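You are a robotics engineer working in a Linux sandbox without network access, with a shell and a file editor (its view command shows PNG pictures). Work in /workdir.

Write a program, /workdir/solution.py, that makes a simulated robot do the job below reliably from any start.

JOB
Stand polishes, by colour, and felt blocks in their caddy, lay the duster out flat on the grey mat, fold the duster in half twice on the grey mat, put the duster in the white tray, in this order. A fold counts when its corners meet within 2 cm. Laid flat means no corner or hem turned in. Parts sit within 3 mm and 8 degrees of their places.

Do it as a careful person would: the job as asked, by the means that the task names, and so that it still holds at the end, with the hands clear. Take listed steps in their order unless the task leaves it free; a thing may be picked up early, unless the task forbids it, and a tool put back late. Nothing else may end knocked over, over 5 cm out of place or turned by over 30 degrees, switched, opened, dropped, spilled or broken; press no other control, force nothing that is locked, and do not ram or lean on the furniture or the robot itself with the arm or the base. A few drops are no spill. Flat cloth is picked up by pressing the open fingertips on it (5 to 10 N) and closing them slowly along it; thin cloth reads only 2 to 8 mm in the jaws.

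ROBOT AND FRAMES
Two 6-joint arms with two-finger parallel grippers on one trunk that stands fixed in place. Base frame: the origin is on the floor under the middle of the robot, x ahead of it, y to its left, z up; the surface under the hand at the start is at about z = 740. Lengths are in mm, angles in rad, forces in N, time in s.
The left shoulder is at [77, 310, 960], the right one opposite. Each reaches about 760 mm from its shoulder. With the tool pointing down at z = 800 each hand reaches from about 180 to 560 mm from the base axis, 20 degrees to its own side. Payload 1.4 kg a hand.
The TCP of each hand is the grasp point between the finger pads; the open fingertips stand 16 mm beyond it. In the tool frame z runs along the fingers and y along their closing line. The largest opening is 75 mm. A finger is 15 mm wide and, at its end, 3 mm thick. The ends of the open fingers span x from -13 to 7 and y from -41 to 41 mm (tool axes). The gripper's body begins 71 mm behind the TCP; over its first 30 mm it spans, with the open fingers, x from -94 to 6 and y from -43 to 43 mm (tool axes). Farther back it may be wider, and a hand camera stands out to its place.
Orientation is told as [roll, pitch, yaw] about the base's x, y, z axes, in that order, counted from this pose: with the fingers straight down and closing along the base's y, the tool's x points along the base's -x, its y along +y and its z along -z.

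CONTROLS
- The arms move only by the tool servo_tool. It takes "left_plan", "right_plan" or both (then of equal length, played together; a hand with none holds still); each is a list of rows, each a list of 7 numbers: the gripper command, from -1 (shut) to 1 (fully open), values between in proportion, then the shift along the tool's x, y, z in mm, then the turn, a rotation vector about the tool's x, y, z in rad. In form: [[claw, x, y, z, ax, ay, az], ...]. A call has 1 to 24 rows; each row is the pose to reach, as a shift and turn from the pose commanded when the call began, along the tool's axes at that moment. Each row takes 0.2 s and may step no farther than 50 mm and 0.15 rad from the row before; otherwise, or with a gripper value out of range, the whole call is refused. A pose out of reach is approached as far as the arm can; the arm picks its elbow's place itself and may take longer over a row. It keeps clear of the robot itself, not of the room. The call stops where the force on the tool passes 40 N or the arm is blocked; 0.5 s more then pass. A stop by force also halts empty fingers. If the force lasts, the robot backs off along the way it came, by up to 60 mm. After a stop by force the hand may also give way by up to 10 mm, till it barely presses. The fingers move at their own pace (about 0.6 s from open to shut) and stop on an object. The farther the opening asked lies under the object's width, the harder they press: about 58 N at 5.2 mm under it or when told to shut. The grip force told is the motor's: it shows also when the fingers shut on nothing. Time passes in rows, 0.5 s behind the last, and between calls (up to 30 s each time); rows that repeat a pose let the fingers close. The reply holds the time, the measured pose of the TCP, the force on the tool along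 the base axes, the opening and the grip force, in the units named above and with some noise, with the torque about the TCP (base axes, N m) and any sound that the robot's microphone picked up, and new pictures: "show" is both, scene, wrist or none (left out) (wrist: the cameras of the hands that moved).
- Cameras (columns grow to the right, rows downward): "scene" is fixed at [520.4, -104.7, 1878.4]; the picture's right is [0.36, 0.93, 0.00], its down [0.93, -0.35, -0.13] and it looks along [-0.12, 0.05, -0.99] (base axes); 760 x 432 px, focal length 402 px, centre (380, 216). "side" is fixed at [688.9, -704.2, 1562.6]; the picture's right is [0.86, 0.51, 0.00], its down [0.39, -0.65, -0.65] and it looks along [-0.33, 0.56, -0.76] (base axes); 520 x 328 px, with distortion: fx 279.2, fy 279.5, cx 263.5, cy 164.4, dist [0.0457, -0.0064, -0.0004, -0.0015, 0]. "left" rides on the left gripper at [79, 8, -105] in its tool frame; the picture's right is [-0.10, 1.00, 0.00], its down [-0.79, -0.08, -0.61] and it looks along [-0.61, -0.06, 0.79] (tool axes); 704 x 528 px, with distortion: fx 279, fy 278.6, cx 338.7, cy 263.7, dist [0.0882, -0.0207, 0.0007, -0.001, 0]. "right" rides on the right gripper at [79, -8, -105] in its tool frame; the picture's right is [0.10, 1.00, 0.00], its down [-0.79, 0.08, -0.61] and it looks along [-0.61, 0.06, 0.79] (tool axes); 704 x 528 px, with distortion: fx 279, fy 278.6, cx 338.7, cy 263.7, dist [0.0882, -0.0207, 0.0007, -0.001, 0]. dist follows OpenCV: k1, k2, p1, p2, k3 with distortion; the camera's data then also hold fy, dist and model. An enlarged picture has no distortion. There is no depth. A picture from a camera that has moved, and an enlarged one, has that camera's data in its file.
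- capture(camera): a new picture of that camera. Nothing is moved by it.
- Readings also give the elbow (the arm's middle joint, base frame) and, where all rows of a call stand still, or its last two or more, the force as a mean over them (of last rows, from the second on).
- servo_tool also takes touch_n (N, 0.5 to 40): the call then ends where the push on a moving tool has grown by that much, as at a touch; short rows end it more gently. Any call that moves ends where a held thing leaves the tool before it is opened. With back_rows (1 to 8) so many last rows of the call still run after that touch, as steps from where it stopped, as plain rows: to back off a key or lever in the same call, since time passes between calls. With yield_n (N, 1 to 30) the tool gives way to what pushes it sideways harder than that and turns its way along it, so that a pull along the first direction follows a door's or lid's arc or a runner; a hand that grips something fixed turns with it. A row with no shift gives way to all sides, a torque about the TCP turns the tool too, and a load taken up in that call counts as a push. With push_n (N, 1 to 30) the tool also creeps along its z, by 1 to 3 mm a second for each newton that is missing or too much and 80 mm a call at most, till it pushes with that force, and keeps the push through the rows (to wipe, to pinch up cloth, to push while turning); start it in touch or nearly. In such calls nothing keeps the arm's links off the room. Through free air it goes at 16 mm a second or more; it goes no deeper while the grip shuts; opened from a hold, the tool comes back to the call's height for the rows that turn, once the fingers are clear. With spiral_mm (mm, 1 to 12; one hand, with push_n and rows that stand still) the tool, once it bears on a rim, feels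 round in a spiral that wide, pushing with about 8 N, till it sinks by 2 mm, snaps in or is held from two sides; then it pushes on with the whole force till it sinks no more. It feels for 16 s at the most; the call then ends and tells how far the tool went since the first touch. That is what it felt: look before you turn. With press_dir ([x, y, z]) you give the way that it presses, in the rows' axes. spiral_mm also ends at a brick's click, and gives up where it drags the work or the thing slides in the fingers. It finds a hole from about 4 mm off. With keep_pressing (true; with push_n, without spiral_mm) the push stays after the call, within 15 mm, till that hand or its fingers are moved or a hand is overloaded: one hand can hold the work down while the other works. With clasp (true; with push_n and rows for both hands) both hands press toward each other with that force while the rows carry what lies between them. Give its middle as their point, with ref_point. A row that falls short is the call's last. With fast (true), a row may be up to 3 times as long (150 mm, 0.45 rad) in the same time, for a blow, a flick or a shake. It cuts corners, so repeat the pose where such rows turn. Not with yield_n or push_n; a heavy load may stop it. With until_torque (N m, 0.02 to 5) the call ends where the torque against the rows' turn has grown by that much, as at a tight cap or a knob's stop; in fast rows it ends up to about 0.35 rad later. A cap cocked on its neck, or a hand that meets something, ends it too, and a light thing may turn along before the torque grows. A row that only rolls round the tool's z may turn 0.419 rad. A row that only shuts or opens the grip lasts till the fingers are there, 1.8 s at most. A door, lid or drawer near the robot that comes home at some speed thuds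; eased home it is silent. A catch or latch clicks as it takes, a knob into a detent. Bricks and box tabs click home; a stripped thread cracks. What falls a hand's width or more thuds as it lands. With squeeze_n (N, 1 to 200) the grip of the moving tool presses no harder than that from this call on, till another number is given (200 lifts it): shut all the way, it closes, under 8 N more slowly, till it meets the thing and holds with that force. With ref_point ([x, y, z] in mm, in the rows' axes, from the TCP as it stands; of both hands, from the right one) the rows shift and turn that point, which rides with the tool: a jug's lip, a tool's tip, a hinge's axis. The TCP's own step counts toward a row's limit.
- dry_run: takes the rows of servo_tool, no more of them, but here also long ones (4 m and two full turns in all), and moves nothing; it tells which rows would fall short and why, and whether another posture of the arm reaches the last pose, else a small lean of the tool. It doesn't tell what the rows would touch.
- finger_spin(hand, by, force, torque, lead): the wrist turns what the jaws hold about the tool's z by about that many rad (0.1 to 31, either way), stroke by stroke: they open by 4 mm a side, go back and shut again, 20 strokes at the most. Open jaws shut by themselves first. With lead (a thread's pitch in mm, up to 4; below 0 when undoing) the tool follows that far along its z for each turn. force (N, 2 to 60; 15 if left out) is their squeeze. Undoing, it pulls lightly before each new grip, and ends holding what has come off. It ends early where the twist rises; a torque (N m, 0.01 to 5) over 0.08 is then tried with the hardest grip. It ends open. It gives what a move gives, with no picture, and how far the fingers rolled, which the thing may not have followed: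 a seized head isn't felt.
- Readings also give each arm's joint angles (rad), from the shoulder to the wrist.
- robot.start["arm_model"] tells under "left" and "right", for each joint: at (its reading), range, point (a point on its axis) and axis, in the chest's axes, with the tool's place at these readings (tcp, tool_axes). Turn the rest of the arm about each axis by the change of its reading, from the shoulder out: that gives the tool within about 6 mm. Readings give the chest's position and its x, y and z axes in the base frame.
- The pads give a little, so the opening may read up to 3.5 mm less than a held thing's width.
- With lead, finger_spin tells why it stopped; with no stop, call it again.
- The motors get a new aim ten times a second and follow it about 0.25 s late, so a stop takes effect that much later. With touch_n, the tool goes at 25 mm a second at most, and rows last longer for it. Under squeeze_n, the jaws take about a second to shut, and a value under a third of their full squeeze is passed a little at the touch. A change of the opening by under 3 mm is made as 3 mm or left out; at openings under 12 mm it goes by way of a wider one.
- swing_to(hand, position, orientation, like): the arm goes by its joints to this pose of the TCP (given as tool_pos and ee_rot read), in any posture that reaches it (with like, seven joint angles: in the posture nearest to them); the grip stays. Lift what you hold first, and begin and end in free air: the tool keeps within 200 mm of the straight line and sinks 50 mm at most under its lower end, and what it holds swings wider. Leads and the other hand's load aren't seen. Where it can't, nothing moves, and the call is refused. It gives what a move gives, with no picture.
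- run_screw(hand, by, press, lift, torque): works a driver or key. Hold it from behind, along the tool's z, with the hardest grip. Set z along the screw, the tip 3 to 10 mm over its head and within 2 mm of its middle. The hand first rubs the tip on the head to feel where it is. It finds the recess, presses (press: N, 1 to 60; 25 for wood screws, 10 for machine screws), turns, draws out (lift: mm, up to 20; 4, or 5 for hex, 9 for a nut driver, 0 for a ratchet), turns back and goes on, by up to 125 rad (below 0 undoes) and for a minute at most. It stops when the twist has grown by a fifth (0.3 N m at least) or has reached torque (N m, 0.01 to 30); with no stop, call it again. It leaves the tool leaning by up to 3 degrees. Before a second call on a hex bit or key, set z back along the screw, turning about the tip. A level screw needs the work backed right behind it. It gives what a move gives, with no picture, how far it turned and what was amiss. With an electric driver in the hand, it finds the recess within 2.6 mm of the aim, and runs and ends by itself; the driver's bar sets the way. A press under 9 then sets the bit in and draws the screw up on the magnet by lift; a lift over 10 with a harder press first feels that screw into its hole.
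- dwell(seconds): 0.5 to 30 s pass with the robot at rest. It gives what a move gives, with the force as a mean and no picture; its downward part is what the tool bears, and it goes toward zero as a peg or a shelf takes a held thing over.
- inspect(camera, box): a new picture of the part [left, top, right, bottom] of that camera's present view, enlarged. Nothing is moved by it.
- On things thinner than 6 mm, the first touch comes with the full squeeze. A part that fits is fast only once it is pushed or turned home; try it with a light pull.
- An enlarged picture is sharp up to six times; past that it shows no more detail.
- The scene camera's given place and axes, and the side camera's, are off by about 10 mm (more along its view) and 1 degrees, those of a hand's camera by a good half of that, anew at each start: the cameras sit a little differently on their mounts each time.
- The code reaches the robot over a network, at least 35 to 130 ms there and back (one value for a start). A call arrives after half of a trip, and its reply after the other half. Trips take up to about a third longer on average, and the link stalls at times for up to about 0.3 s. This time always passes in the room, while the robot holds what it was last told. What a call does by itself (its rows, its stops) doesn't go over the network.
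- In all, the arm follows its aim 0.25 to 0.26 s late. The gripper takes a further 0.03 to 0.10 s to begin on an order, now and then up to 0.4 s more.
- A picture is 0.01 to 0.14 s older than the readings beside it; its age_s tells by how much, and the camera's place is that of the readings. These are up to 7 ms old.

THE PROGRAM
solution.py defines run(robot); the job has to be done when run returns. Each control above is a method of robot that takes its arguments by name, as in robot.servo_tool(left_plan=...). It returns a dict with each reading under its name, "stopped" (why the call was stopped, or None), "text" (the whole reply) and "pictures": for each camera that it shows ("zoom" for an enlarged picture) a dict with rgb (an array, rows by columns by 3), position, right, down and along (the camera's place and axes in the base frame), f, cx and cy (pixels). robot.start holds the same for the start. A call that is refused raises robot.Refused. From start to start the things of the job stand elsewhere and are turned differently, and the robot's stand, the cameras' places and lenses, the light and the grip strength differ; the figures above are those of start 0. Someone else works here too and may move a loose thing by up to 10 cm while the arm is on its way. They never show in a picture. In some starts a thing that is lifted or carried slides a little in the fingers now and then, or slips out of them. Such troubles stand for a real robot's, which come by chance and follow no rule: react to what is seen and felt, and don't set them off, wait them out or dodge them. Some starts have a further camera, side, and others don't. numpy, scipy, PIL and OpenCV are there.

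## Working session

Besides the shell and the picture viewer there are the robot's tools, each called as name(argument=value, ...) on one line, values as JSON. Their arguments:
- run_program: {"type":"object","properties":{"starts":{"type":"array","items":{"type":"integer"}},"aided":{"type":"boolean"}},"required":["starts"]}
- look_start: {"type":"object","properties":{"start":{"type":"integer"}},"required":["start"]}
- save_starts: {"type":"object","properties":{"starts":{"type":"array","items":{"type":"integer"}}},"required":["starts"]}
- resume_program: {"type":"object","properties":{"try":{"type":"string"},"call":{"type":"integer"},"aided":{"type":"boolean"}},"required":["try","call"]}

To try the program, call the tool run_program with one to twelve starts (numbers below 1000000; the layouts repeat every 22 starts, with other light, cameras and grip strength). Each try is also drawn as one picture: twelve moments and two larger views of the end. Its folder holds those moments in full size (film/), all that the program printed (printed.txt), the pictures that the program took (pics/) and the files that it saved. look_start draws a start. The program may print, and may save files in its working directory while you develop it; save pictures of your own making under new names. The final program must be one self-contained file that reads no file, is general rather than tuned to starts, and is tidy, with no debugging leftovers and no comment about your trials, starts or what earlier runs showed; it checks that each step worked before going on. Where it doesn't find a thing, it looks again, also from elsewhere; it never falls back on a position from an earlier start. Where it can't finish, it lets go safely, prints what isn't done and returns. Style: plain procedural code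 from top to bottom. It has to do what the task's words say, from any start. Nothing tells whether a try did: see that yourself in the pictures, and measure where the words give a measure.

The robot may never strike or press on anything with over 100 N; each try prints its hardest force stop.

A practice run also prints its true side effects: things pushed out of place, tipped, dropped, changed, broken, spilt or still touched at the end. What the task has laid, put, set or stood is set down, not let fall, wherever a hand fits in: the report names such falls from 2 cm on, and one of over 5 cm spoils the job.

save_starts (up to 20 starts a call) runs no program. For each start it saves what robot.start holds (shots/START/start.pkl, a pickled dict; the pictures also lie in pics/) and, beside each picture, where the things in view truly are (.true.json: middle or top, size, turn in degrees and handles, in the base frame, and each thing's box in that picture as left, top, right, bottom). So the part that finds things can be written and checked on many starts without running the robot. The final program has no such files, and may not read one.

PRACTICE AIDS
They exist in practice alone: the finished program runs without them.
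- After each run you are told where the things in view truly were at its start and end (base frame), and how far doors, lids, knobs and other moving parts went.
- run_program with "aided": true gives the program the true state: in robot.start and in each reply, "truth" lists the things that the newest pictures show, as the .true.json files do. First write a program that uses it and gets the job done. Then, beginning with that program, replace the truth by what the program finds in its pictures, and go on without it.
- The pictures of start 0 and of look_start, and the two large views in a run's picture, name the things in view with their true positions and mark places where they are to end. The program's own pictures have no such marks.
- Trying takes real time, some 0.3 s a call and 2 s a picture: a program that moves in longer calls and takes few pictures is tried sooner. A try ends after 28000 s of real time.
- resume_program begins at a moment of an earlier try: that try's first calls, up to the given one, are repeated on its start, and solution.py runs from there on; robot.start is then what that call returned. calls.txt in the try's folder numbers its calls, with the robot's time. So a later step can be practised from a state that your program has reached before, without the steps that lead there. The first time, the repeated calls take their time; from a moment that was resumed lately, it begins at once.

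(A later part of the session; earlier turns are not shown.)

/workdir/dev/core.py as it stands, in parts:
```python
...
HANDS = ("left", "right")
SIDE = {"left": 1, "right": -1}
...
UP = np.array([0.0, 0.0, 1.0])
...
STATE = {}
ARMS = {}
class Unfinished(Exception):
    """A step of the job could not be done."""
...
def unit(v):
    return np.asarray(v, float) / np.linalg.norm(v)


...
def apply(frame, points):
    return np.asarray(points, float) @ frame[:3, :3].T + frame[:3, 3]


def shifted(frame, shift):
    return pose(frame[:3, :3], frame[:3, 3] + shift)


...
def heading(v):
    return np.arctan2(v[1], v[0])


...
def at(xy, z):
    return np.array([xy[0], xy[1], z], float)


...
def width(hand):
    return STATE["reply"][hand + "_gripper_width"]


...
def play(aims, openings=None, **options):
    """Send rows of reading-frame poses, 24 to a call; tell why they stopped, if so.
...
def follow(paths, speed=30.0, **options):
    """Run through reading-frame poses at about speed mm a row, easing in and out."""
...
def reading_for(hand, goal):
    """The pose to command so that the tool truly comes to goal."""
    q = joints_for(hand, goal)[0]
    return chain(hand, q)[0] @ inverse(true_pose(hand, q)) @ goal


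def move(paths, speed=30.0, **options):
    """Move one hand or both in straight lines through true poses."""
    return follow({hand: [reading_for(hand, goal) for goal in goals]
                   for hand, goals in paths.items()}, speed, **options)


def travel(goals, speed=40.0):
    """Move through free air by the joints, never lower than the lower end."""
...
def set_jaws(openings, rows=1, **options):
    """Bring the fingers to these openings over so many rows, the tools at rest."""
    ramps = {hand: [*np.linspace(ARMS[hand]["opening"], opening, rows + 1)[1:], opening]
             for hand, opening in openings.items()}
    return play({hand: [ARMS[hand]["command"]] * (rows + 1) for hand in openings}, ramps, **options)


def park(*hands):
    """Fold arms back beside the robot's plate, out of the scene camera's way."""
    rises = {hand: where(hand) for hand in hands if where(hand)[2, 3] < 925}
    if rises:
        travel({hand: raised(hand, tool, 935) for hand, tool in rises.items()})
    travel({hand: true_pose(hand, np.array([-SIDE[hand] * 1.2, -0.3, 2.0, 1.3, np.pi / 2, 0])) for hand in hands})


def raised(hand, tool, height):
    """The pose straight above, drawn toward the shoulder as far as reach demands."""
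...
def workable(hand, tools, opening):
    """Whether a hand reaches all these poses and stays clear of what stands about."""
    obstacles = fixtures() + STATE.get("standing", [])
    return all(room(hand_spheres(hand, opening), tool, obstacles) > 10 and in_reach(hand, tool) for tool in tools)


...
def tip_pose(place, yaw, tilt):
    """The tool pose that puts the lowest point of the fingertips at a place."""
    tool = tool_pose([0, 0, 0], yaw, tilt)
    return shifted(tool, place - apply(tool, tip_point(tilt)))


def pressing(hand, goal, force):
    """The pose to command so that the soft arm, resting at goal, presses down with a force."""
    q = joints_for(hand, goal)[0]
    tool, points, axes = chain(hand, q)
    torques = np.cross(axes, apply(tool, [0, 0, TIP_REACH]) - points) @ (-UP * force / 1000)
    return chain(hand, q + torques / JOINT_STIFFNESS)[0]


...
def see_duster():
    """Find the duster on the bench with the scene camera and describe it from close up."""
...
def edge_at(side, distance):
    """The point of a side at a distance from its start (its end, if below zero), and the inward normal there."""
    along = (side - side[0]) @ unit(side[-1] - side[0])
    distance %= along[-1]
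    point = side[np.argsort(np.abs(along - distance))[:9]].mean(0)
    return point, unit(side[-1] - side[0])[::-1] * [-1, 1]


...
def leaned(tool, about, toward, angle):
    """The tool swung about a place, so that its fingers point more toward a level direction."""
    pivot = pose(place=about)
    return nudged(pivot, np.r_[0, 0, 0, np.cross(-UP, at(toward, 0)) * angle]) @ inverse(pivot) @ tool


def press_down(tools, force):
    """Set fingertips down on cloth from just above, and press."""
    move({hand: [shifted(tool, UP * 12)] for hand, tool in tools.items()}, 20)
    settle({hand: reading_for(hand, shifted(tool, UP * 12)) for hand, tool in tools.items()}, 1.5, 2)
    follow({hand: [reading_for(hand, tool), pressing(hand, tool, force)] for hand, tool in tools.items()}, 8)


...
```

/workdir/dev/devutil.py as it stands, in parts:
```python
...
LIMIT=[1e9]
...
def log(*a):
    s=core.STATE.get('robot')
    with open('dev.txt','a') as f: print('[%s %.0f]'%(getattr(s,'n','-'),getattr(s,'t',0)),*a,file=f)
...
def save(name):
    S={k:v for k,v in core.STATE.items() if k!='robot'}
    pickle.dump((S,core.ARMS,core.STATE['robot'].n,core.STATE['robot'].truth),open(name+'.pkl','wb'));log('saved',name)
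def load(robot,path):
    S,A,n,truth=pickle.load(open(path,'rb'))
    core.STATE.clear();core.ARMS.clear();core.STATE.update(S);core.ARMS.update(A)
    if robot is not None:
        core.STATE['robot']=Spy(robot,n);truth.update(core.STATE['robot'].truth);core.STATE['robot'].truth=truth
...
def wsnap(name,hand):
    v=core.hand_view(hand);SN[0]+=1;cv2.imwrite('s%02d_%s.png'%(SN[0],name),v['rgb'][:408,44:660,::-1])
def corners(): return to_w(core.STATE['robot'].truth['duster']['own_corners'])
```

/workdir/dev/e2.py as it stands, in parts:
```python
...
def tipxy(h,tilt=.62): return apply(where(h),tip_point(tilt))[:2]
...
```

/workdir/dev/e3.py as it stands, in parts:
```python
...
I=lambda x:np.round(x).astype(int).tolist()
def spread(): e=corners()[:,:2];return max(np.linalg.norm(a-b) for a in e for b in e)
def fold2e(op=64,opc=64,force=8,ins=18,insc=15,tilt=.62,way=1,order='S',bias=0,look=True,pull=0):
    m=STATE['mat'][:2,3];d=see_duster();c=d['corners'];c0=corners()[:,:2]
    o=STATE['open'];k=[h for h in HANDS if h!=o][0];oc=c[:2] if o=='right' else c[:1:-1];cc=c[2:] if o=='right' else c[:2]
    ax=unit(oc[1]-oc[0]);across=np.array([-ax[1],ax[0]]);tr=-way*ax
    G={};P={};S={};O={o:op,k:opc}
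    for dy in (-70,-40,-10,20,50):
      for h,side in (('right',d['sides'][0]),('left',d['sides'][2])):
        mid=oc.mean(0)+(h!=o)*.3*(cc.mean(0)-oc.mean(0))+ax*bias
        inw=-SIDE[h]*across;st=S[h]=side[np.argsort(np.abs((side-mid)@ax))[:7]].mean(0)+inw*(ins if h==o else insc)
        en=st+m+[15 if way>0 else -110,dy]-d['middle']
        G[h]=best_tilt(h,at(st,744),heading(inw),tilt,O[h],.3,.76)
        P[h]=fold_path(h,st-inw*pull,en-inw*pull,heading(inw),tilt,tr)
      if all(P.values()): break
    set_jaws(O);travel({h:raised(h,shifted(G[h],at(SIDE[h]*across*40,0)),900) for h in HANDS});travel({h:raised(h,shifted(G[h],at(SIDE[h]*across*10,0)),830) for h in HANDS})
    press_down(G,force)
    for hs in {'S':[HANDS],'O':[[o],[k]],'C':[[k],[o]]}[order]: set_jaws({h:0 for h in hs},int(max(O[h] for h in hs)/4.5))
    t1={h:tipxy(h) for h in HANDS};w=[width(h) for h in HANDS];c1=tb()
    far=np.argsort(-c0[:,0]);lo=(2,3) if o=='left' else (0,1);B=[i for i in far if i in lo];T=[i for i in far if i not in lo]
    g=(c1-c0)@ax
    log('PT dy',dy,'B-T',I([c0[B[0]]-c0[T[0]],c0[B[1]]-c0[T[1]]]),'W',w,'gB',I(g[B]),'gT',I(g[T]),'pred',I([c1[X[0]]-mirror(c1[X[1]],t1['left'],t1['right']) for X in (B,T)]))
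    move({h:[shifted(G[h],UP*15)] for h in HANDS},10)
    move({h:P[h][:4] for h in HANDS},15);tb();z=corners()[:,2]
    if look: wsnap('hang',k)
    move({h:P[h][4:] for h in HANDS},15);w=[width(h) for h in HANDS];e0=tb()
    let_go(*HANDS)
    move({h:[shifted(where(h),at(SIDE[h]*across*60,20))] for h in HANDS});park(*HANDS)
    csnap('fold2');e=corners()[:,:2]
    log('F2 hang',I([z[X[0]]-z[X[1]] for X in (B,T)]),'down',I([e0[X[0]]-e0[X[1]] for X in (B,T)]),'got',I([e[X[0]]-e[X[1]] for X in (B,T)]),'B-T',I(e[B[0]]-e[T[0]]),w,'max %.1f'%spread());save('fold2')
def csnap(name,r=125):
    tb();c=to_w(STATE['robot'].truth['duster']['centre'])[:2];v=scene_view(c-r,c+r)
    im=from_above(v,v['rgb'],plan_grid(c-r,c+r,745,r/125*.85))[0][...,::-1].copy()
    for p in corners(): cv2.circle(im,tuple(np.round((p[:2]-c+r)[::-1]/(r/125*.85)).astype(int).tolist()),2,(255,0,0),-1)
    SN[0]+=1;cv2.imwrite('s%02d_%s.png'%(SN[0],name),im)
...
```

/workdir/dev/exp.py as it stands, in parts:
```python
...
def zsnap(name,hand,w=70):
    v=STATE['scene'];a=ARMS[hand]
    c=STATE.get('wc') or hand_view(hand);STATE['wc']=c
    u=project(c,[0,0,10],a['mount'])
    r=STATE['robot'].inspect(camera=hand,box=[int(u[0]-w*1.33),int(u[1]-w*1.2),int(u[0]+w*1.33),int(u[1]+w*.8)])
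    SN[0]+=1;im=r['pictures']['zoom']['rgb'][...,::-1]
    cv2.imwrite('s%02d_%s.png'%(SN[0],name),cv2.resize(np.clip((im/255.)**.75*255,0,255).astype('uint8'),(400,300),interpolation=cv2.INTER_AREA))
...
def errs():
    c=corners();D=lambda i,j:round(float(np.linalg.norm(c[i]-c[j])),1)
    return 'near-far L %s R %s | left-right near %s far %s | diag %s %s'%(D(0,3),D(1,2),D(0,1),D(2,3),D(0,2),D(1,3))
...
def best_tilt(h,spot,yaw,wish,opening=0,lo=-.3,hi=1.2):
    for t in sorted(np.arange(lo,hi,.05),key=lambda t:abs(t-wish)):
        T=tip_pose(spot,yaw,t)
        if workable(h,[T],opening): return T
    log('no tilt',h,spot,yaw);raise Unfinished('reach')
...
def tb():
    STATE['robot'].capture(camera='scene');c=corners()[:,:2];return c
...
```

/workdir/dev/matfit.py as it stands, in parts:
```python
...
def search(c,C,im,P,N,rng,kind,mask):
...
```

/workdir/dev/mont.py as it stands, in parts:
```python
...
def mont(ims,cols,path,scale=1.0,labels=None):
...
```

```bash
cd /workdir; cat shots/0/pics/*scene*.true.json | head -c 3500; echo; ls runs/055_start39 runs/055_start39/film; cat runs/055_start39/dev.txt
```

```text
{"time_s": 0.0, "things": [{"name": "polish caddy", "centre": [556.0, 348.0, 757.0], "size": [238.0, 72.0, 34.0], "yaw": 83.0, "tilt": 0, "foot_top_z": [740.0, 774.0], "box": [488, 201, 579, 248]}, {"name": "coarse polish", "centre": [439.0, 284.0, 786.0], "size": [34.0, 34.0, 93.0], "yaw": -103.0, "tilt": 0, "foot_top_z": [740.0, 833.0], "box": [488, 186, 508, 202]}, {"name": "medium polish", "centre": [328.0, 224.0, 786.0], "size": [34.0, 34.0, 93.0], "yaw": -22.0, "tilt": 0, "foot_top_z": [740.0, 833.0], "box": [455, 156, 471, 174]}, {"name": "fine polish", "centre": [454.0, 396.0, 786.0], "size": [34.0, 34.0, 93.0], "yaw": 95.0, "tilt": 0, "foot_top_z":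 [740.0, 833.0], "box": [526, 176, 548, 192]}, {"name": "felt block", "centre": [388.0, 392.0, 772.0], "size": [22.0, 42.0, 65.0], "yaw": 153.0, "tilt": 0, "foot_top_z": [740.0, 805.0], "box": [514, 157, 536, 171]}, {"name": "felt block", "centre": [422.0, 205.0, 772.0], "size": [22.0, 42.0, 65.0], "yaw": 134.0, "tilt": 0, "foot_top_z": [740.0, 805.0], "box": [459, 190, 480, 206]}, {"name": "duster", "centre": [405.0, -380.0, 750.0], "corners": [[315.0, -250.0, 741.0], [282.0, -456.0, 741.0], [477.0, -502.0, 741.0], [502.0, -267.0, 741.0]], "top_z": 781.0, "own_corners": [[315.0, -250.0, 741.0], [282.0, -456.0, 741.0], [477.0, -502.0, 741.0], [502.0, -267.0, 741.0]], "lies_open": 0.52, "box": [231, 223, 324, 311]}, {"name": "grey mat", "top": [475.0, -30.0, 742.0], "size": [380.0, 380.0], "yaw": -90.0}, {"name": "white tray", "top": [663.0, -394.0, 744.0], "size": [200.0, 200.0], "yaw": -77.0}]}
runs/055_start39:
cal.pkl
calls.txt
dev.txt
film
film.png
fold2.pkl
laid.pkl
pics
printed.txt
s01_laid.png
s02_shake.png
s03_fold1.png
s04_turned.png
s05_hang.png
s06_fold2.png
shaken.pkl
solution.py
turned.pkl

runs/055_start39/film:
00_0s.png
01_39s.png
02_70s.png
03_106s.png
04_133s.png
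05_159s.png
06_189s.png
07_233s.png
08_267s.png
09_334s.png
10_347s.png
11_362s.png
[60 99] saved cal
[60 99] PARAM {'shake': 3}
[62 99] L c [[-234, -483], [59, -503], [68, -203], [-234, -188]] L [295. 294. 300. 302.] D [412. 430.] A 0.989 dent [11.  9.  7.  8.] [3.9, 1.0, 2.3, 0.1] 1.0
[77 133] L c [[-167, -151], [12, -163], [74, 128], [-200, 147]] L [300. 179. 298. 275.] D [369. 376.] A 0.750 dent [14. 13.  8.  4.] [0.5, 1.9, 1.6, 0.8] 0.79
[90 159] L c [[-180, -142], [121, -166], [139, 131], [-154, 158]] L [301. 302. 298. 294.] D [420. 425.] A 0.982 dent [7. 8. 7. 7.] [0.5, 1.3, 0.9, 0.6] 1.0
[91 159] laid corners [[-155, 159, 1], [-180, -142, 1], [122, -166, 1], [139, 132, 2]] 748.0 1.0
[91 159] saved laid
[95 159] SH plan 3 [0, 0]
[103 181] SH W [0.0, 0.0]
[107 189] SH hang [743, 743, 743, 744] [0.0, 0.0]
[115 208] shake corners [[-161, 159, 1], [-211, -115, -1], [84, -177, 1], [133, 120, 2]] 754.0 0.99
[119 208] SH c [[-210, -115], [83, -177], [133, 119], [-160, 158]] L [278. 299. 300. 296.] D [415. 414.] A 0.946 dent [ 8. 10.  3. 17.] [0.4, 1.1, 1.2, 3.6]
[119 208] saved shaken
[121 208] L c [[-210, -115], [83, -177], [133, 119], [-160, 158]] L [278. 299. 300. 296.] D [415. 414.] A 0.946 dent [ 8. 10.  3. 17.] [0.4, 1.0, 1.3, 2.9] 0.99
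[133 233] L c [[-179, -138], [122, -163], [139, 135], [-157, 154]] L [293. 302. 298. 297.] D [419. 422.] A 0.967 dent [ 7. 10.  6. 13.] [0.5, 1.1, 1.8, 3.1] 1.0
[144 256] W1 1 [2.1, 2.1] F [7.5, 8.9] tip [[2, 1], [-1, -1]] g [ 21.  16. -17. -16.]
[151 277] fold1 corners [[-71, 162, 2], [-97, -134, 3], [-97, -136, 1], [-66, 161, 1]] 757.0 0.53
[151 277] F1 near-far L 5.2 R 2.8 | left-right near 297.1 far 298.6 | diag 299.1 296.6
[153 277] turn 70 0 0
[165 310] turned corners [[141, 8, 3], [-156, 8, 3], [-158, 7, 1], [140, 4, 1]] 756.0 0.53
[165 310] T near-far L 4.6 R 3.0 | left-right near 297.0 far 298.0 | diag 299.0 296.0
[167 310] c [[-162, -143], [136, -142], [141, 7], [-158, 7]] L [150. 298. 149. 299.] D [338. 330.] A 0.492 dent [6. 3. 8. 2.]
[167 310] saved turned
[177 334] PT dy -70 B-T [[-1, -4], [-2, -1]] W [10.6, 3.8] gB [-18, 20] gT [-23, 21] pred [[7, -3], [6, 0]]
[186 354] call 186 servo_tool stopped: None ['left hand out of reach, approached as far as the arm can: row 2 (row 2: joint 4 at its end (1 is at the shoulder); short by 9.0 mm and 0.0 rad)']
[190 361] F2 hang [-17, -17] down [[-15, -9], [-2, 4]] got [[-11, -9], [0, 5]] B-T [-13, -10] [10.3, 3.4] max 16.4
[190 361] saved fold2
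[192 361] no tilt right [459.8  42.2 746. ] -0.8033173921571067
```

```bash
cd /workdir; for d in $(ls runs | sort -V | awk -F_ '$1>=40'); do if grep -q "F2" runs/$d/dev.txt 2>/dev/null; then echo == $d; grep -E "PARAM|PT|F2|\] T " runs/$d/dev.txt | cut -d']' -f2- | cut -c1-215; fi; done
```

```text
== 041_start1
 T near-far L 6.2 R 4.7 | left-right near 298.0 far 296.2 | diag 301.1 293.1
 PT0 B-T [[5, -2], [3, 3]]
 PT W 3.0 3.9 roll [-0.1 -0.4] [-0.1 -0.4] tip0 [ 0.5 -2.1] tip1 [ 1.3 -3.4] gB [-14.  15.] gT [-17.  16.] pred [[11, 3], [1, 8]] B-T [[5, -2], [2, 3]]
 PT W 3.0 4.8 roll [-0.3 -0.1] [-0.3 -0.1] tip0 [ 1.  -1.1] tip1 [ 1.  -2.3] gB [-15.  15.] gT [-22.  16.] pred [[6, -2], [-7, -2]] B-T [[9, -3], [7, 6]]
 F2 got [[7, -13], [5, -4]] max 15.7
== 041_start3
 T near-far L 3.6 R 5.5 | left-right near 292.6 far 294.1 | diag 293.9 292.7
 PT0 B-T [[0, -2], [1, 5]]
 PT W 1.8 2.5 roll [ 0.6 -0.4] [ 0.6 -0.4] tip0 [ 1.6 -1.2] tip1 [-0.5 -3.6] gB [-13.  12.] gT [-17.  14.] pred [[8, -3], [5, -1]] B-T [[7, -1], [10, 8]]
 F2 got [[7, -18], [10, -9]] max 19.7
== 041_start7
 T near-far L 9.7 R 5.5 | left-right near 297.2 far 297.1 | diag 298.5 295.8
 PT0 B-T [[2, -9], [1, 5]]
 PT W 2.5 2.0 roll [-0.2 -0. ] [-0.2 -0. ] tip0 [-1.  -0.6] tip1 [2.6 1.5] gB [-4.  8.] gT [-10.  17.] pred [[3, -9], [3, 10]] B-T [[6, -7], [-2, 8]]
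 PT W 2.5 3.1 roll [ 0.7 -0.1] [ 0.7 -0.1] tip0 [ 2.4 -1.5] tip1 [1.9 0.7] gB [-13.   7.] gT [-18.  14.] pred [[-7, -29], [-11, -9]] B-T [[15, 1], [-9, 15]]
 PT W 2.8 3.1 roll [ 0.2 -0.3] [ 0.2 -0.3] tip0 [ 0.8 -1.8] tip1 [ 1.4 -2.2] gB [-11.   8.] gT [-11.   7.] pred [[-7, -26], [-15, -13]] B-T [[37, 23], [3, 16]]
 F2 got [[-1, -34], [-35, -41]] max 68.5
== 041_start11
 T near-far L 5.9 R 4.6 | left-right near 288.2 far 284.5 | diag 289.4 283.3
 PT0 B-T [[5, -1], [1, 4]]
 PT W 3.4 3.6 roll [-0.4 -0.4] [-0.4 -0.4] tip0 [-0.4 -1.9] tip1 [-0.3 -3. ] gB [-9.  4.] gT [-20.   8.] pred [[2, -8], [-12, -10]] B-T [[4, 0], [1, 3]]
 PT W 2.9 2.9 roll [-0.4 -0.5] [-0.4 -0.5] tip0 [-0.5 -2.7] tip1 [ 2.8 -0.9] gB [-12.  15.] gT [-23.  16.] pred [[7, 4], [-8, 0]] B-T [[27, 10], [19, 6]]
 F2 got [[2, -29], [-6, -33]] max 46.3
== 041_start15
 T near-far L 7.1 R 4.7 | left-right near 294.3 far 292.7 | diag 297.4 289.5
 PT0 B-T [[5, -4], [3, 3]]
 PT W 5.9 2.2 roll [0.  0.1] [-0.   0.1] tip0 [-0.4  0.4] tip1 [0.1 1.9] gB [-13.  15.] gT [-14.  18.] pred [[3, -5], [-3, -1]] B-T [[5, -3], [0, 2]]
 PT W 3.2 9.7 roll [2.8 0.4] [0.3 0.1] tip0 [-1.   0.8] tip1 [-2.2  1.2] gB [-15.   6.] gT [-17.  10.] pred [[-6, -27], [-10, -20]] B-T [[6, -3], [-2, 4]]
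 PT W 3.0 2.4 roll [ 2.5 -0.1] [ 0.4 -0.1] tip0 [-1.1 -0.5] tip1 [-2.4  1.1] gB [ 1. -2.] gT [-14.  36.] pred [[0, -26], [11, 5]] B-T [[46, 59], [39, 90]]
 F2 got [[13, -11], [6, 20]] max 98.1
== 041_start16
 T near-far L 5.2 R 6.0 | left-right near 291.2 far 292.6 | diag 295.4 288.4
 PT0 B-T [[3, -3], [4, 4]]
 PT W 0.0 4.1 roll [ 4.7 -0.4] [ 4.7 -0.4] tip0 [16.4 -2.4] tip1 [16.5 -5.2] gB [-18.  14.] gT [-20.  15.] pred [[21, 28], [14, 33]] B-T [[4, -2], [3, 3]]
 PT W 2.7 3.4 roll [0.1 2.8] [0.1 2.8] tip0 [ 1.6 -1.6] tip1 [2.8 0.4] gB [-9. 15.] gT [-24.  17.] pred [[10, -2], [-10, -6]] B-T [[15, 3], [2, 2]]
 PT W 6.1 3.4 roll [ 0.2 -0.4] [ 0.2 -0.4] tip0 [ 2.1 -0.9] tip1 [ 2.3 -1.9] gB [-15.  15.] gT [-28.  14.] pred [[8, -5], [-22, -12]] B-T [[27, -16], [8, 11]]
 F2 got [[9, -7], [-10, 20]] max 31.4
== 042_start1
 T near-far L 21.3 R 14.7 | left-right near 302.4 far 302.0 | diag 316.2 288.0
 PT0 B-T [[-14, 16], [-14, -4]] W [2.4, 1.8] roll [-0.2 -0.3] tip0 [[-3, 0], [-2, -1]] tip1 [-2, 0] gB [-20, 15] gT [-17, 15] pred [[-1, -1], [30, -22]]
 F2 got [[-1, -2], [37, -24]] B-T [[-14, 20], [24, -2]] [2.4, 1.8] max 44.1
== 042_start2
 T near-far L 19.8 R 14.3 | left-right near 301.5 far 300.0 | diag 315.4 286.1
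 PT0 B-T [[-15, 13], [-14, -2]] W [2.5, 2.1] roll [-0.1 -0.2] tip0 [[0, 1], [-1, -2]] tip1 [0, 1] gB [-18, 16] gT [-17, 15] pred [[-1, 1], [28, -16]]
 F2 got [[-2, 4], [34, -16]] B-T [[-9, 15], [27, -5]] [2.3, 2.1] max 37.6
== 042_start5
 T near-far L 8.3 R 5.1 | left-right near 301.1 far 301.0 | diag 305.2 297.0
 PT0 B-T [[-4, -7], [-4, -3]] W [5.6, 2.0] roll [-0.2  0.1] tip0 [[0, 1], [-1, -1]] tip1 [2, 2] gB [-12, 18] gT [-11, 14] pred [[-3, 2], [2, 9]]
 F2 got [[0, 10], [11, 17]] B-T [[0, -8], [11, -1]] [5.4, 2.0] max 20.2
== 042_start15
 T near-far L 7.5 R 7.9 | left-right near 292.9 far 294.8 | diag 299.3 288.5
 PT0 B-T [[-4, -6], [-6, -5]] W [2.4, 1.9] roll [-0.9 -0.1] tip0 [[-5, 6], [2, -2]] tip1 [-2, 2] gB [-13, 17] gT [-11, 11] pred [[-3, -1], [3, 6]]
 F2 got [[-1, 16], [9, 30]] B-T [[-2, -7], [8, 7]] [2.4, 1.9] max 31.3
== 042_start17
 T near-far L 13.4 R 28.2 | left-right near 298.1 far 298.2 | diag 310.8 286.0
 PT0 B-T [[-12, -6], [-11, -26]] W [2.1, 2.0] roll [-0.1 -0.3] tip0 [[0, 1], [-2, -3]] tip1 [1, -2] gB [-2, 8] gT [-15, 17] pred [[-21, 34], [-3, 16]]
 F2 got [[31, 74], [17, 4]] B-T [[60, -124], [46, -194]] [2.1, 1.8] max 200.1
== 047_start1
 T near-far L 8.8 R 5.5 | left-right near 302.4 far 302.1 | diag 307.4 297.1
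 PT0 B-T [[-5, -7], [-5, -1]] W [2.4, 1.8] roll [-0.1 -1. ] tip0 [[0, 2], [-3, -3]] tip1 [0, -4] gB [-16, 18] gT [-14, 14] pred [[-5, 3], [3, 13]]
 F2 down [[-1, -2], [12, 2]] got [[0, -2], [13, 3]] B-T [[1, -9], [14, -4]] [2.4, 1.8] max 15.2
== 047_start2
 T near-far L 22.7 R 16.4 | left-right near 298.0 far 297.4 | diag 314.0 281.3
 PT0 B-T [[-17, 15], [-16, -3]] W [1.7, 2.0] roll [-0.   0.3] tip0 [[0, 1], [1, 1]] tip1 [1, 2] gB [-14, 12] gT [-15, 8] pred [[-4, 9], [24, -8]]
 F2 down [[0, -2], [48, -29]] got [[1, -1], [46, -28]] B-T [[-24, 27], [21, 0]] [1.7, 2.0] max 53.9
== 047_start3
 T near-far L 4.1 R 3.7 | left-right near 301.6 far 300.7 | diag 303.8 298.5
 PT0 B-T [[-3, -2], [-2, -3]] W [0.0, 0.0] roll [ 4.3 -0.2] tip0 [[15, 25], [-1, -2]] tip1 [17, -1] gB [0, -1] gT [0, -1] pred [[-30, 39], [-26, 38]]
 F2 down [[301, 17], [302, 16]] got [[301, 16], [303, 14]] B-T [[-3, -2], [-1, -4]] [0.0, 0.0] max 304.5
== 047_start5
 T near-far L 8.8 R 5.7 | left-right near 302.1 far 301.0 | diag 306.2 297.0
 PT0 B-T [[-5, -7], [-4, -4]] W [3.4, 2.0] roll [-0.3  0.3] tip0 [[-1, 1], [1, -2]] tip1 [1, 0] gB [-15, 19] gT [-13, 16] pred [[-6, 4], [2, 8]]
 F2 down [[0, 3], [14, 7]] got [[0, 3], [14, 7]] B-T [[1, -10], [15, -6]] [3.4, 2.0] max 16.2
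== 047_start11
 T near-far L 8.8 R 5.9 | left-right near 302.3 far 300.2 | diag 307.4 295.1
 PT0 B-T [[-7, -5], [-5, -3]] W [2.7, 3.2] roll [-0.5 -0.3] tip0 [[-3, 0], [-2, -2]] tip1 [-1, -2] gB [-31, 21] gT [-21, 22] pred [[-23, -7], [0, -10]]
 F2 down [[-21, 4], [22, -25]] got [[-20, 4], [25, -23]] B-T [[-16, 9], [29, -18]] [2.5, 1.7] max 34.1
== 047_start15
 T near-far L 7.3 R 4.6 | left-right near 302.2 far 301.1 | diag 306.3 297.1
 PT0 B-T [[-5, -5], [-4, -2]] W [3.0, 1.9] roll [-0.1 -0. ] tip0 [[-1, 0], [0, -1]] tip1 [1, 3] gB [-11, 20] gT [-13, 17] pred [[1, -2], [4, 8]]
 F2 down [[-1, 19], [8, 20]] got [[-1, 20], [11, 22]] B-T [[1, -1], [13, 1]] [2.7, 1.9] max 24.6
== 047_start16
 T near-far L 6.7 R 4.2 | left-right near 302.2 far 301.1 | diag 306.2 297.1
 PT0 B-T [[-5, -4], [-4, -1]] W [0.0, 1.7] roll [ 3.3 -0. ] tip0 [[12, 7], [0, -1]] tip1 [10, 0] gB [-1, -2] gT [-1, 1] pred [[-23, 32], [-11, 35]]
 F2 down [[89, -25], [69, 23]] got [[90, -26], [72, 24]] B-T [[13, -74], [-5, -24]] [0.0, 1.7] max 98.6
== 047_start17
 T near-far L 7.5 R 4.1 | left-right near 299.0 far 299.1 | diag 303.0 295.1
 PT0 B-T [[-4, -6], [-4, 0]] W [2.0, 2.0] roll [-0.2 -0.4] tip0 [[-1, 1], [-1, -2]] tip1 [0, -1] gB [-17, 16] gT [-26, 24] pred [[-6, -10], [1, -3]]
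 F2 down [[27, 1], [40, -14]] got [[28, 1], [37, -12]] B-T [[-7, 9], [2, -4]] [2.0, 2.1] max 38.9
== 048_start17
 PARAM {'s': 17, 'kind': 'across', 'opc': 34, 'insc': 18, 'tc': 0.45, 'order': 'C'}
 PT W [2.0, 2.4] gB [-15, 19] gT [-16, 19] pred [[-8, -4], [0, 2]]
 F2 hang [14, 11] got [[15, 0], [28, 18]] [2.0, 2.2] max 33.3
== 049_start17
 PARAM {'s': 17, 'opc': 64, 'insc': 15, 'order': 'C', 'fc': 8}
 PT W [2.5, 5.0] gB [-13, 19] gT [-13, 15] pred [[-6, -4], [-2, 4]]
 F2 hang [6, 5] got [[4, -2], [9, 19]] [2.4, 4.5] max 21.0
== 050_start17
 PARAM {'s': 17, 'opc': 30, 'insc': 45, 'tc': 0.72, 'tilt': 0.72}
 PT W [2.0, 6.6] gB [-15, 18] gT [-15, 19] pred [[-8, -1], [1, 8]]
 F2 hang [13, 7] got [[-16, 12], [-2, 19]] [2.0, 0.0] max 20.6
== 055_start1
 PARAM {'f': {'op': 56, 'opc': 56}, 't': {'op': 74, 's': 48}}
 T near-far L 9.4 R 7.3 | left-right near 297.3 far 297.2 | diag 303.5 291.1
 PT dy -70 B-T [[-6, -7], [-6, -4]] W [5.4, 2.4] gB [-11, 27] gT [-13, 32] pred [[3, 6], [19, 6]]
 F2 hang [-2, -13] down [[12, -18], [2, 8]] got [[12, -19], [6, 8]] B-T [-14, -32] [2.7, 2.1] max 34.9
== 055_start5
 PARAM {'t': {'op': 50, 's': 35}}
 T near-far L 7.9 R 6.8 | left-right near 301.1 far 300.1 | diag 307.2 294.0
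 PT dy -70 B-T [[-7, -3], [-6, -3]] W [4.0, 3.1] gB [-21, 15] gT [-25, 39] pred [[-26, 22], [6, 7]]
 F2 hang [18, -10] down [[31, 43], [8, 21]] got [[31, 43], [8, 20]] B-T [-4, -8] [4.0, 3.1] max 61.9
== 055_start15
 PARAM {'f': {'op': 72, 'opc': 72}}
 T near-far L 24.2 R 5.7 | left-right near 302.2 far 301.2 | diag 298.3 305.3
 PT dy -70 B-T [[3, -24], [4, -4]] W [5.1, 4.9] gB [-35, 31] gT [-58, 34] pred [[3, -8], [-25, 23]]
 F2 hang [-3, 9] down [[2, -9], [19, 18]] got [[2, -9], [20, 19]] B-T [-20, -33] [4.9, 4.3] max 38.6
== 055_start17
 PARAM {'shake': 3, 'f': {'pull': 3}}
 T near-far L 4.1 R 3.7 | left-right near 296.0 far 299.1 | diag 299.0 296.1
 PT dy -70 B-T [[0, -4], [-3, 1]] W [7.8, 2.9] gB [-18, 22] gT [-24, 22] pred [[18, -14], [15, -9]]
 F2 hang [-27, -20] down [[-27, -26], [-10, -8]] got [[-25, -27], [-9, -8]] B-T [-22, -15] [7.8, 2.9] max 38.6
== 055_start23
 PARAM {'f': {'order': 'C'}}
 T near-far L 8.8 R 5.9 | left-right near 302.1 far 300.0 | diag 307.1 295.0
 PT dy -70 B-T [[-7, -5], [-5, -3]] W [3.4, 3.4] gB [-26, 32] gT [-31, 33] pred [[-2, 1], [6, 9]]
 F2 hang [2, -12] down [[11, -12], [15, -18]] got [[13, -11], [20, -15]] B-T [-10, 2] [3.4, 3.4] max 26.4
== 055_start27
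 PARAM {'shake': 1}
 T near-far L 8.3 R 8.2 | left-right near 300.2 far 298.2 | diag 302.6 296.0
 PT dy -70 B-T [[-4, -7], [-2, -8]] W [3.4, 3.4] gB [-21, 14] gT [-22, 38] pred [[-23, 31], [4, 16]]
 F2 hang [25, -7] down [[35, 29], [10, 14]] got [[35, 29], [10, 13]] B-T [-5, -12] [3.4, 3.1] max 57.3
== 055_start39
 PARAM {'shake': 3}
 T near-far L 4.6 R 3.0 | left-right near 297.0 far 298.0 | diag 299.0 296.0
 PT dy -70 B-T [[-1, -4], [-2, -1]] W [10.6, 3.8] gB [-18, 20] gT [-23, 21] pred [[7, -3], [6, 0]]
 F2 hang [-17, -17] down [[-15, -9], [-2, 4]] got [[-11, -9], [0, 5]] B-T [-13, -10] [10.3, 3.4] max 16.4
```

```bash
cd /workdir/dev; cat mont.py; ls ../runs/048_start17 ../runs/049_start17 ../runs/047_start15 ../runs/055_start5 | grep png; python3 - <<'P'
from mont import *
import glob
fs=[f for r in ('048_start17','049_start17','050_start17') for f in sorted(glob.glob('/workdir/runs/'+r+'/s[0-9]*.png'))]
ims=[cv2.resize(cv2.imread(f),(400,300)) for f in fs]
mont(ims,4,'/workdir/out/a.png',0.9,[f.split('/')[-2][:3]+f.split('/')[-1][3:-4] for f in fs])
P
```

```text
import cv2,sys,numpy as np
def mont(ims,cols,path,scale=1.0,labels=None):
    ims=[cv2.resize(i,None,fx=scale,fy=scale,interpolation=cv2.INTER_AREA if scale<1 else cv2.INTER_CUBIC) for i in ims]
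    h=max(i.shape[0] for i in ims);w=max(i.shape[1] for i in ims)
    rows=(len(ims)+cols-1)//cols
    M=np.zeros((rows*h,cols*w,3),np.uint8)
    for k,i in enumerate(ims):
        if i.ndim==2:i=cv2.cvtColor(i,cv2.COLOR_GRAY2BGR)
        r,c=divmod(k,cols);M[r*h:r*h+i.shape[0],c*w:c*w+i.shape[1]]=i
        if labels: cv2.putText(M,str(labels[k]),(c*w+4,r*h+18),0,0.6,(0,255,255),2)
    cv2.imwrite(path,M)
film.png
s01_lay.png
s02_lay.png
s03_fold1.png
s04_turned.png
s05_up.png
s06_upc.png
s07_fold2.png
film.png
s01_upc.png
s02_hang.png
s03_down.png
s04_fold2.png
film.png
s01_upc.png
s02_hang.png
s03_down.png
s04_fold2.png
film.png
s01_laid.png
s02_fold1.png
s03_turned.png
s04_hang.png
s05_fold2.png
s06_rim.png
s07_tray.png
```

View /workdir/out/a.png

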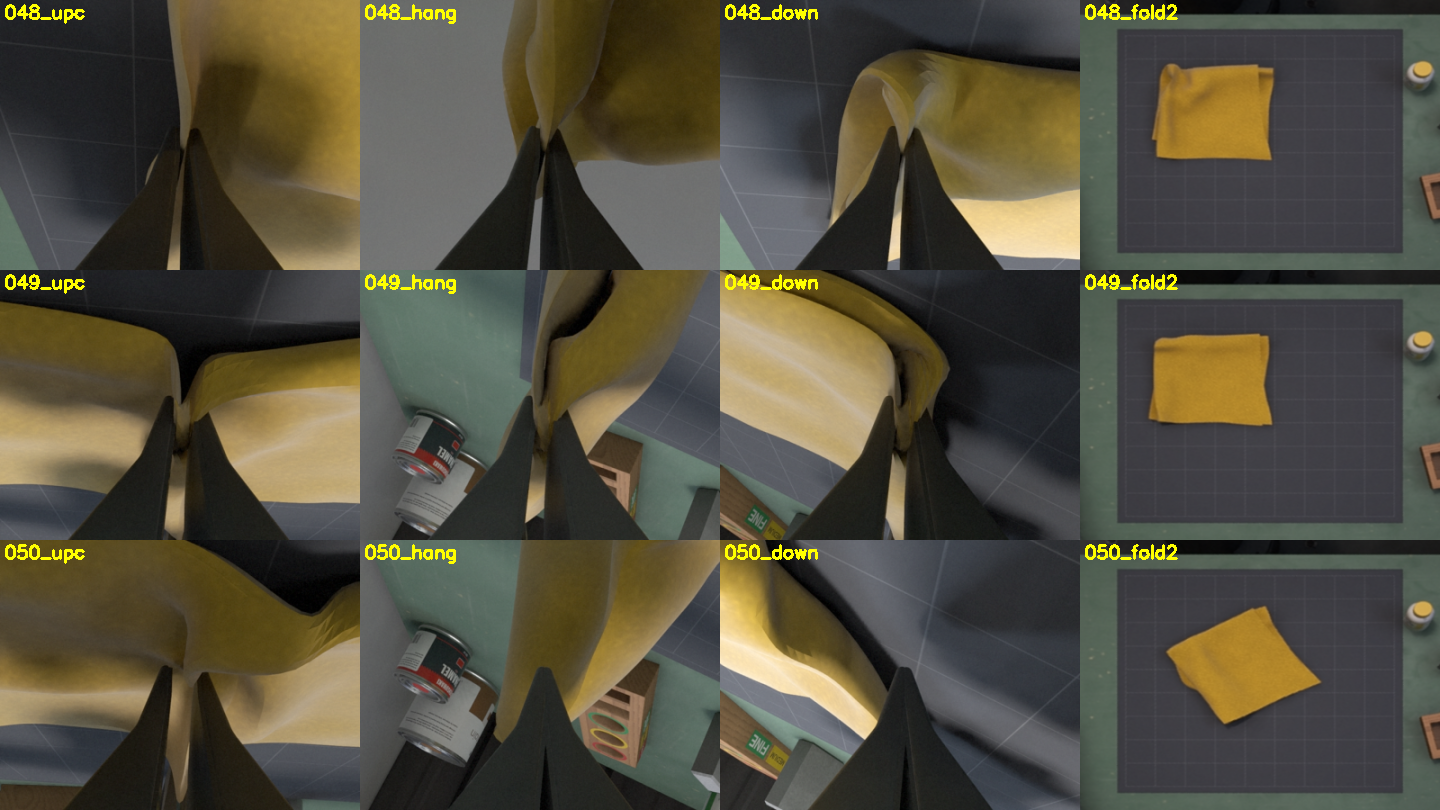

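```bash
cd /workdir/dev; grep -n "def best_tilt" -A8 exp.py; grep -n "def tb" -A4 exp.py; grep -n "def errs" -A5 exp.py;  grep -n "def pop" -A8 exp.py; cat push.py
cat > e4.py <<'E'
from e3 import *
def lpath(h,spots,yaw,tilt,toward,leans,opening=0):
    out=[]
    for p,l in zip(spots,leans):
        opts=sorted(itertools.product(np.arange(-.6,.76,.1),(0,-.15,.15,-.3,.3)),key=lambda o:abs(o[0]-l)+1.1*abs(o[1]))
        out.append(next((T for T in (leaned(tip_pose(p,yaw,tilt+t),p,toward,a) for a,t in opts) if workable(h,[T],opening)),None))
        if out[-1] is None: log('no pose',h,p);raise Unfinished('no pose')
    return out
def sfold(n,depth=36,op=36,force=7,ins=None,tilt=.58,x0=-110,lean=.4,over=0,rf=3,look=True,air=0,extra=6):
    m=STATE['mat'][:2,3];d=see_duster();c=d['corners'];c0=corners()[:,:2]
    ax=unit(c[1]+c[2]-c[0]-c[3]);across=np.array([-ax[1],ax[0]]);o=STATE.get('open') if n==2 else None
    ins=ins or ({h:8 for h in HANDS} if n==1 else {h:14 if h==o else 18 for h in HANDS})
    order=np.argsort(c0@ax);held,free=order[:2],order[2:]
    S={};G={};Y={};z0=742+n
    for h,side,dist in (('right',d['sides'][0],depth),('left',d['sides'][2],-depth)):
        inw=-SIDE[h]*across;S[h]=edge_at(side,dist)[0]+inw*ins[h];Y[h]=heading(inw)
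        G[h]=best_tilt(h,at(S[h],z0),Y[h],tilt,op,.3,.76)
    near=(c[0]+c[3])/2;sh=np.array([m[0]+x0-near[0],0]);H=300-depth-op/2;U=150-depth-op/2
    rel=lambda h,x,z,s=0:at(S[h]+sh+s+ax*(x-depth),742+z)
    up={h:lpath(h,[at(S[h],790),at(S[h]+ax*15,870),rel(h,-10,H-30),rel(h,-35,H+14)],Y[h],tilt,ax,[0,.1,0,0]) for h in HANDS}
    dn={h:lpath(h,[rel(h,*p) for p in ((-20,H-2),(15,H-18),(60,H-45),(120,H-98),(175,U))],Y[h],tilt,ax,[0]*5) for h in HANDS}
    set_jaws({h:op for h in HANDS});travel({h:raised(h,shifted(G[h],at(SIDE[h]*across*40,0)),900) for h in HANDS});travel({h:raised(h,shifted(G[h],at(SIDE[h]*across*10,0)),830) for h in HANDS})
    press_down(G,force);set_jaws({h:0 for h in HANDS},int(op/4.5));c1=tb();w=[width(h) for h in HANDS]
    move({h:[shifted(G[h],UP*15)] for h in HANDS},10)
    log('S%d W'%n,w,[width(h) for h in HANDS],'held',I(held),'g',I((c1-c0)@ax))
    if look: zsnap('up',o or 'left');STATE['wc']=None
    move(up,20);tb();log('S hang',I(corners()[:,2]-742),[width(h) for h in HANDS])
    if look: wsnap('hang',o or 'left')
    move(dn,15);csnap('half',200);e=corners()
    mine=c0[held].mean(0)+sh;s=e[free,:2].mean(0)-mine
    if n==1:
        pair={h:(held[np.argmax(SIDE[h]*c0[held,1])],free[np.argmax(SIDE[h]*e[free,1])]) for h in HANDS};s={h:e[b,:2]-c0[a]-sh for h,(a,b) in pair.items()}
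        gap_=(s['left']-s['right'])@across;s={h:s[h]-SIDE[h]*across*gap_/2 for h in HANDS}
    else: s={h:s for h in HANDS}
    log('S half',I(e[free]-at(mine,742)),I(list(s.values())))
    f=depth+op/2
    back={h:lpath(h,[rel(h,*p,s[h]) for p in ((142,U-4),(142-U*.45,U*.8),(f+6-over,36),(f-over,24),(f,2*n+8))],Y[h],tilt,-ax,[0,0,lean,lean,lean]) for h in HANDS}
    move(back,10)
    E={h:shifted(G[h],at(sh+s[h]+ax*op/2,2*n-1)) for h in HANDS}
    if look: zsnap('touch',o or 'left');STATE['wc']=None
    if air: move({h:[shifted(E[h],UP*air)] for h in HANDS},8)
    else: follow({h:[reading_for(h,shifted(E[h],UP*3)),pressing(h,E[h],rf)] for h in HANDS},6)
    log('S tips',I([tipxy(h)-apply(E[h],[7,0,16])[:2] for h in HANDS]),[STATE['reply'][h+'_force'][2] for h in HANDS])
    if look: zsnap('pressed',o or 'left');STATE['wc']=None
    k=int((op+extra)/4.5);u=np.r_[np.linspace(0,1,k+1)[1:],1]
    E1={h:shifted(E[h],at(-ax*(op+extra)/2,0)) for h in HANDS}
    play({h:[shifted(ARMS[h]['command'],at(-ax*(op+extra)/2*x,0)) for x in u] for h in HANDS},{h:(op+extra)*u for h in HANDS})
    if look: zsnap('open',o or 'left');STATE['wc']=None
    move({h:[shifted(E1[h],UP*35),shifted(E1[h],at(SIDE[h]*across*60,90))] for h in HANDS},12);park(*HANDS)
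    csnap('fold%d'%n,200 if n==1 else 125);e=corners()[:,:2]
    if n==1: log('F1',errs(),I([e[a]-e[b] for a,b in pair.values()]))
    else: log('F2 rel',I(e-e.mean(0)),'max %.1f'%spread())
    save('fold%d'%n)
E
cat > ../solution.py <<'E'
import sys,os; sys.path.insert(0,'/workdir/dev')
from e4 import *
def run(robot):
    load(robot,'/workdir/runs/055_start39/turned.pkl');LIMIT[0]=450
    sfold(2)
E
python3 - <<'P'
import sys; sys.path.insert(0,'/workdir/dev')
import e4
P
```

```text
209:def best_tilt(h,spot,yaw,wish,opening=0,lo=-.3,hi=1.2):
210-    for t in sorted(np.arange(lo,hi,.05),key=lambda t:abs(t-wish)):
211-        T=tip_pose(spot,yaw,t)
212-        if workable(h,[T],opening): return T
213-    log('no tilt',h,spot,yaw);raise Unfinished('reach')
214-def foldB2(off=15,op_far=44,op_near=30,in_far=26,in_near=16,look=True,pull=4):
215-    m=STATE['mat'][:2,3];d=see_duster();c=d['corners'];log(cloth_text(d))
216-    u=unit(c[2]+c[3]-c[0]-c[1]);n=np.array([u[1],-u[0]])
217-    far,near=('left','right') if m[1]>70 else ('right','left')
324:def tb():
325-    STATE['robot'].capture(camera='scene');c=corners()[:,:2];return c
326-def ptrial(seq,op,force,opl=50,ins=18,insl=20,rate=4.5,final=False,tilt=.62,endx=-110):
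327-    m=STATE['mat'][:2,3];d=see_duster();c=d['corners'];c0=corners()[:,:2]
328-    tr=unit(c[1]-c[0]);across=np.array([-tr[1],tr[0]]);mids={'right':c[:2].mean(0),'left':.6*c[:2].mean(0)+.4*c[2:].mean(0)}
107:def errs():
108-    c=corners();D=lambda i,j:round(float(np.linalg.norm(c[i]-c[j])),1)
109-    return 'near-far L %s R %s | left-right near %s far %s | diag %s %s'%(D(0,3),D(1,2),D(0,1),D(2,3),D(0,2),D(1,3))
110-def fold1(inset=40,opening=36,tilt=.45,name=''):
111-    m=STATE['mat'][:2,3]
112-    d=see_duster();c=d['corners']
287:def pop():
288-    for f in sorted(glob.glob('/workdir/dev/q/*.todo')):
289-        try: os.rename(f,f[:-4]+'taken');p=eval(open(f[:-4]+'taken').read());log('PARAM',p);return p
290-        except OSError: pass
291-def foldB(kind='along',op=44,ins=18,off=0,force=7,tilt=.62,opl=40,insl=18,roll=.08,look=True,endx=-110,rate=4.5,offl=0,pre=None,tries=1):
292-    m=STATE['mat'][:2,3];d=see_duster();c=d['corners'];c0=corners()
293-    ends={'right':c[:2].mean(0),'left':c[:2].mean(0)};tr=unit(c[1]-c[0]);across=np.array([-tr[1],tr[0]])
294-    G={};G1={};P={};O={'left':opl,'right':op}
295-    for h,side in (('right',d['sides'][0]),('left',d['sides'][2])):
import sys,glob,os
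for f in glob.glob('/workdir/dev/q/*'): os.remove(f)
for i,a in enumerate(sys.argv[1:]): open('/workdir/dev/q/%02d.todo'%i,'w').write('dict(%s)'%a)
```

resume_program(try="055_start39", call=167, aided=true)

```text
start 39: the program ran to its end; ended at 369 s after 36 calls; force stops 0; side effects: none; picture: runs/056_start39/film.png
truly, at the start (base frame, mm): polish caddy middle [547.0, 505.0, 757.0], turned -78.0 degrees; coarse polish middle [371.0, 515.0, 786.0], turned 88.0 degrees; medium polish middle [374.0, 378.0, 786.0], turned -178.0 degrees; fine polish middle [378.0, 587.0, 786.0], turned -29.0 degrees; felt block middle [310.0, 519.0, 772.0], turned -108.0 degrees; felt block middle [445.0, 428.0, 772.0], turned -136.0 degrees; duster middle [393.0, -177.0, 740.0], its own corners [[241.0, -16.0, 735.0], [237.0, -318.0, 727.0], [537.0, -331.0, 741.0], [543.0, -30.0, 742.0]], 100% lying open; grey mat top [475.0, 170.0, 742.0], turned -90.0 degrees; white tray top [660.0, -178.0, 744.0], turned -83.0 degrees
truly, at the end (base frame, mm): polish caddy middle [547.0, 505.0, 757.0], turned -78.0 degrees; coarse polish middle [371.0, 515.0, 786.0], turned 88.0 degrees; medium polish middle [374.0, 378.0, 786.0], turned -178.0 degrees; fine polish middle [378.0, 587.0, 786.0], turned -29.0 degrees; felt block middle [310.0, 519.0, 772.0], turned -108.0 degrees; felt block middle [445.0, 428.0, 772.0], turned -136.0 degrees; duster middle [395.0, 66.0, 754.0], its own corners [[329.0, 201.0, 743.0], [325.0, 131.0, 745.0], [438.0, -50.0, 741.0], [312.0, 92.0, 743.0]], 32% lying open; grey mat top [475.0, 170.0, 742.0], turned -90.0 degrees; white tray top [660.0, -178.0, 744.0], turned -83.0 degrees
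```

```bash
cd /workdir/dev; cat > sh1.sh <<'E'
# usage: sh1.sh n cols [w h]: log and pictures of the newest n runs
cd /workdir; ds=$(ls runs | sort -V | tail -$1); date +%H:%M
for d in $ds; do echo == $d; grep -vE "saved|${5:-zzz}" runs/$d/dev.txt | cut -d']' -f2- | cut -c1-170; tail -3 runs/$d/printed.txt | cut -c1-200; done; cd dev; rm -f ../out/a.png; python3 - $2 ${3:-360} ${4:-270} "${6:-.}" $ds <<'P'
import sys,glob,re
from mont import *
W,H=int(sys.argv[2]),int(sys.argv[3])
fs=[f for r in sys.argv[5:] for f in sorted(glob.glob('/workdir/runs/'+r+'/s[0-9]*.png')) if re.search(sys.argv[4],f.split('/')[-1])]
def fit(i): s=min(W/i.shape[1],H/i.shape[0]);return cv2.resize(i,None,fx=s,fy=s,interpolation=cv2.INTER_AREA)
if fs: mont([fit(cv2.imread(f)) for f in fs],int(sys.argv[1]),'/workdir/out/a.png',1,[f.split('/')[-2].split('start')[1]+' '+f.split('/')[-1][4:-4] for f in fs])
P
E
bash sh1.sh 1 4
```

```text
05:45
== 056_start39
 call 177 servo_tool stopped: stopped in row 5 (right hand): the held thing left the tool; the commanded pose is now the measured one []
 S2 W [2.7, 3.0] [2.5, 1.7] held [2, 1] g [-9, 17, 2, -8]
 S hang [1, 243, 132, 1] [2.5, 1.7]
 S half [[-45, -86, 1], [-28, 18, 1]] [[-36, -34], [-36, -34]]
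 S tips [[-3, -2], [-3, -1]] [0.9, 2.9]
 F2 rel [[-22, 108], [-26, 38], [87, -144], [-39, -2]] max 273.6
```

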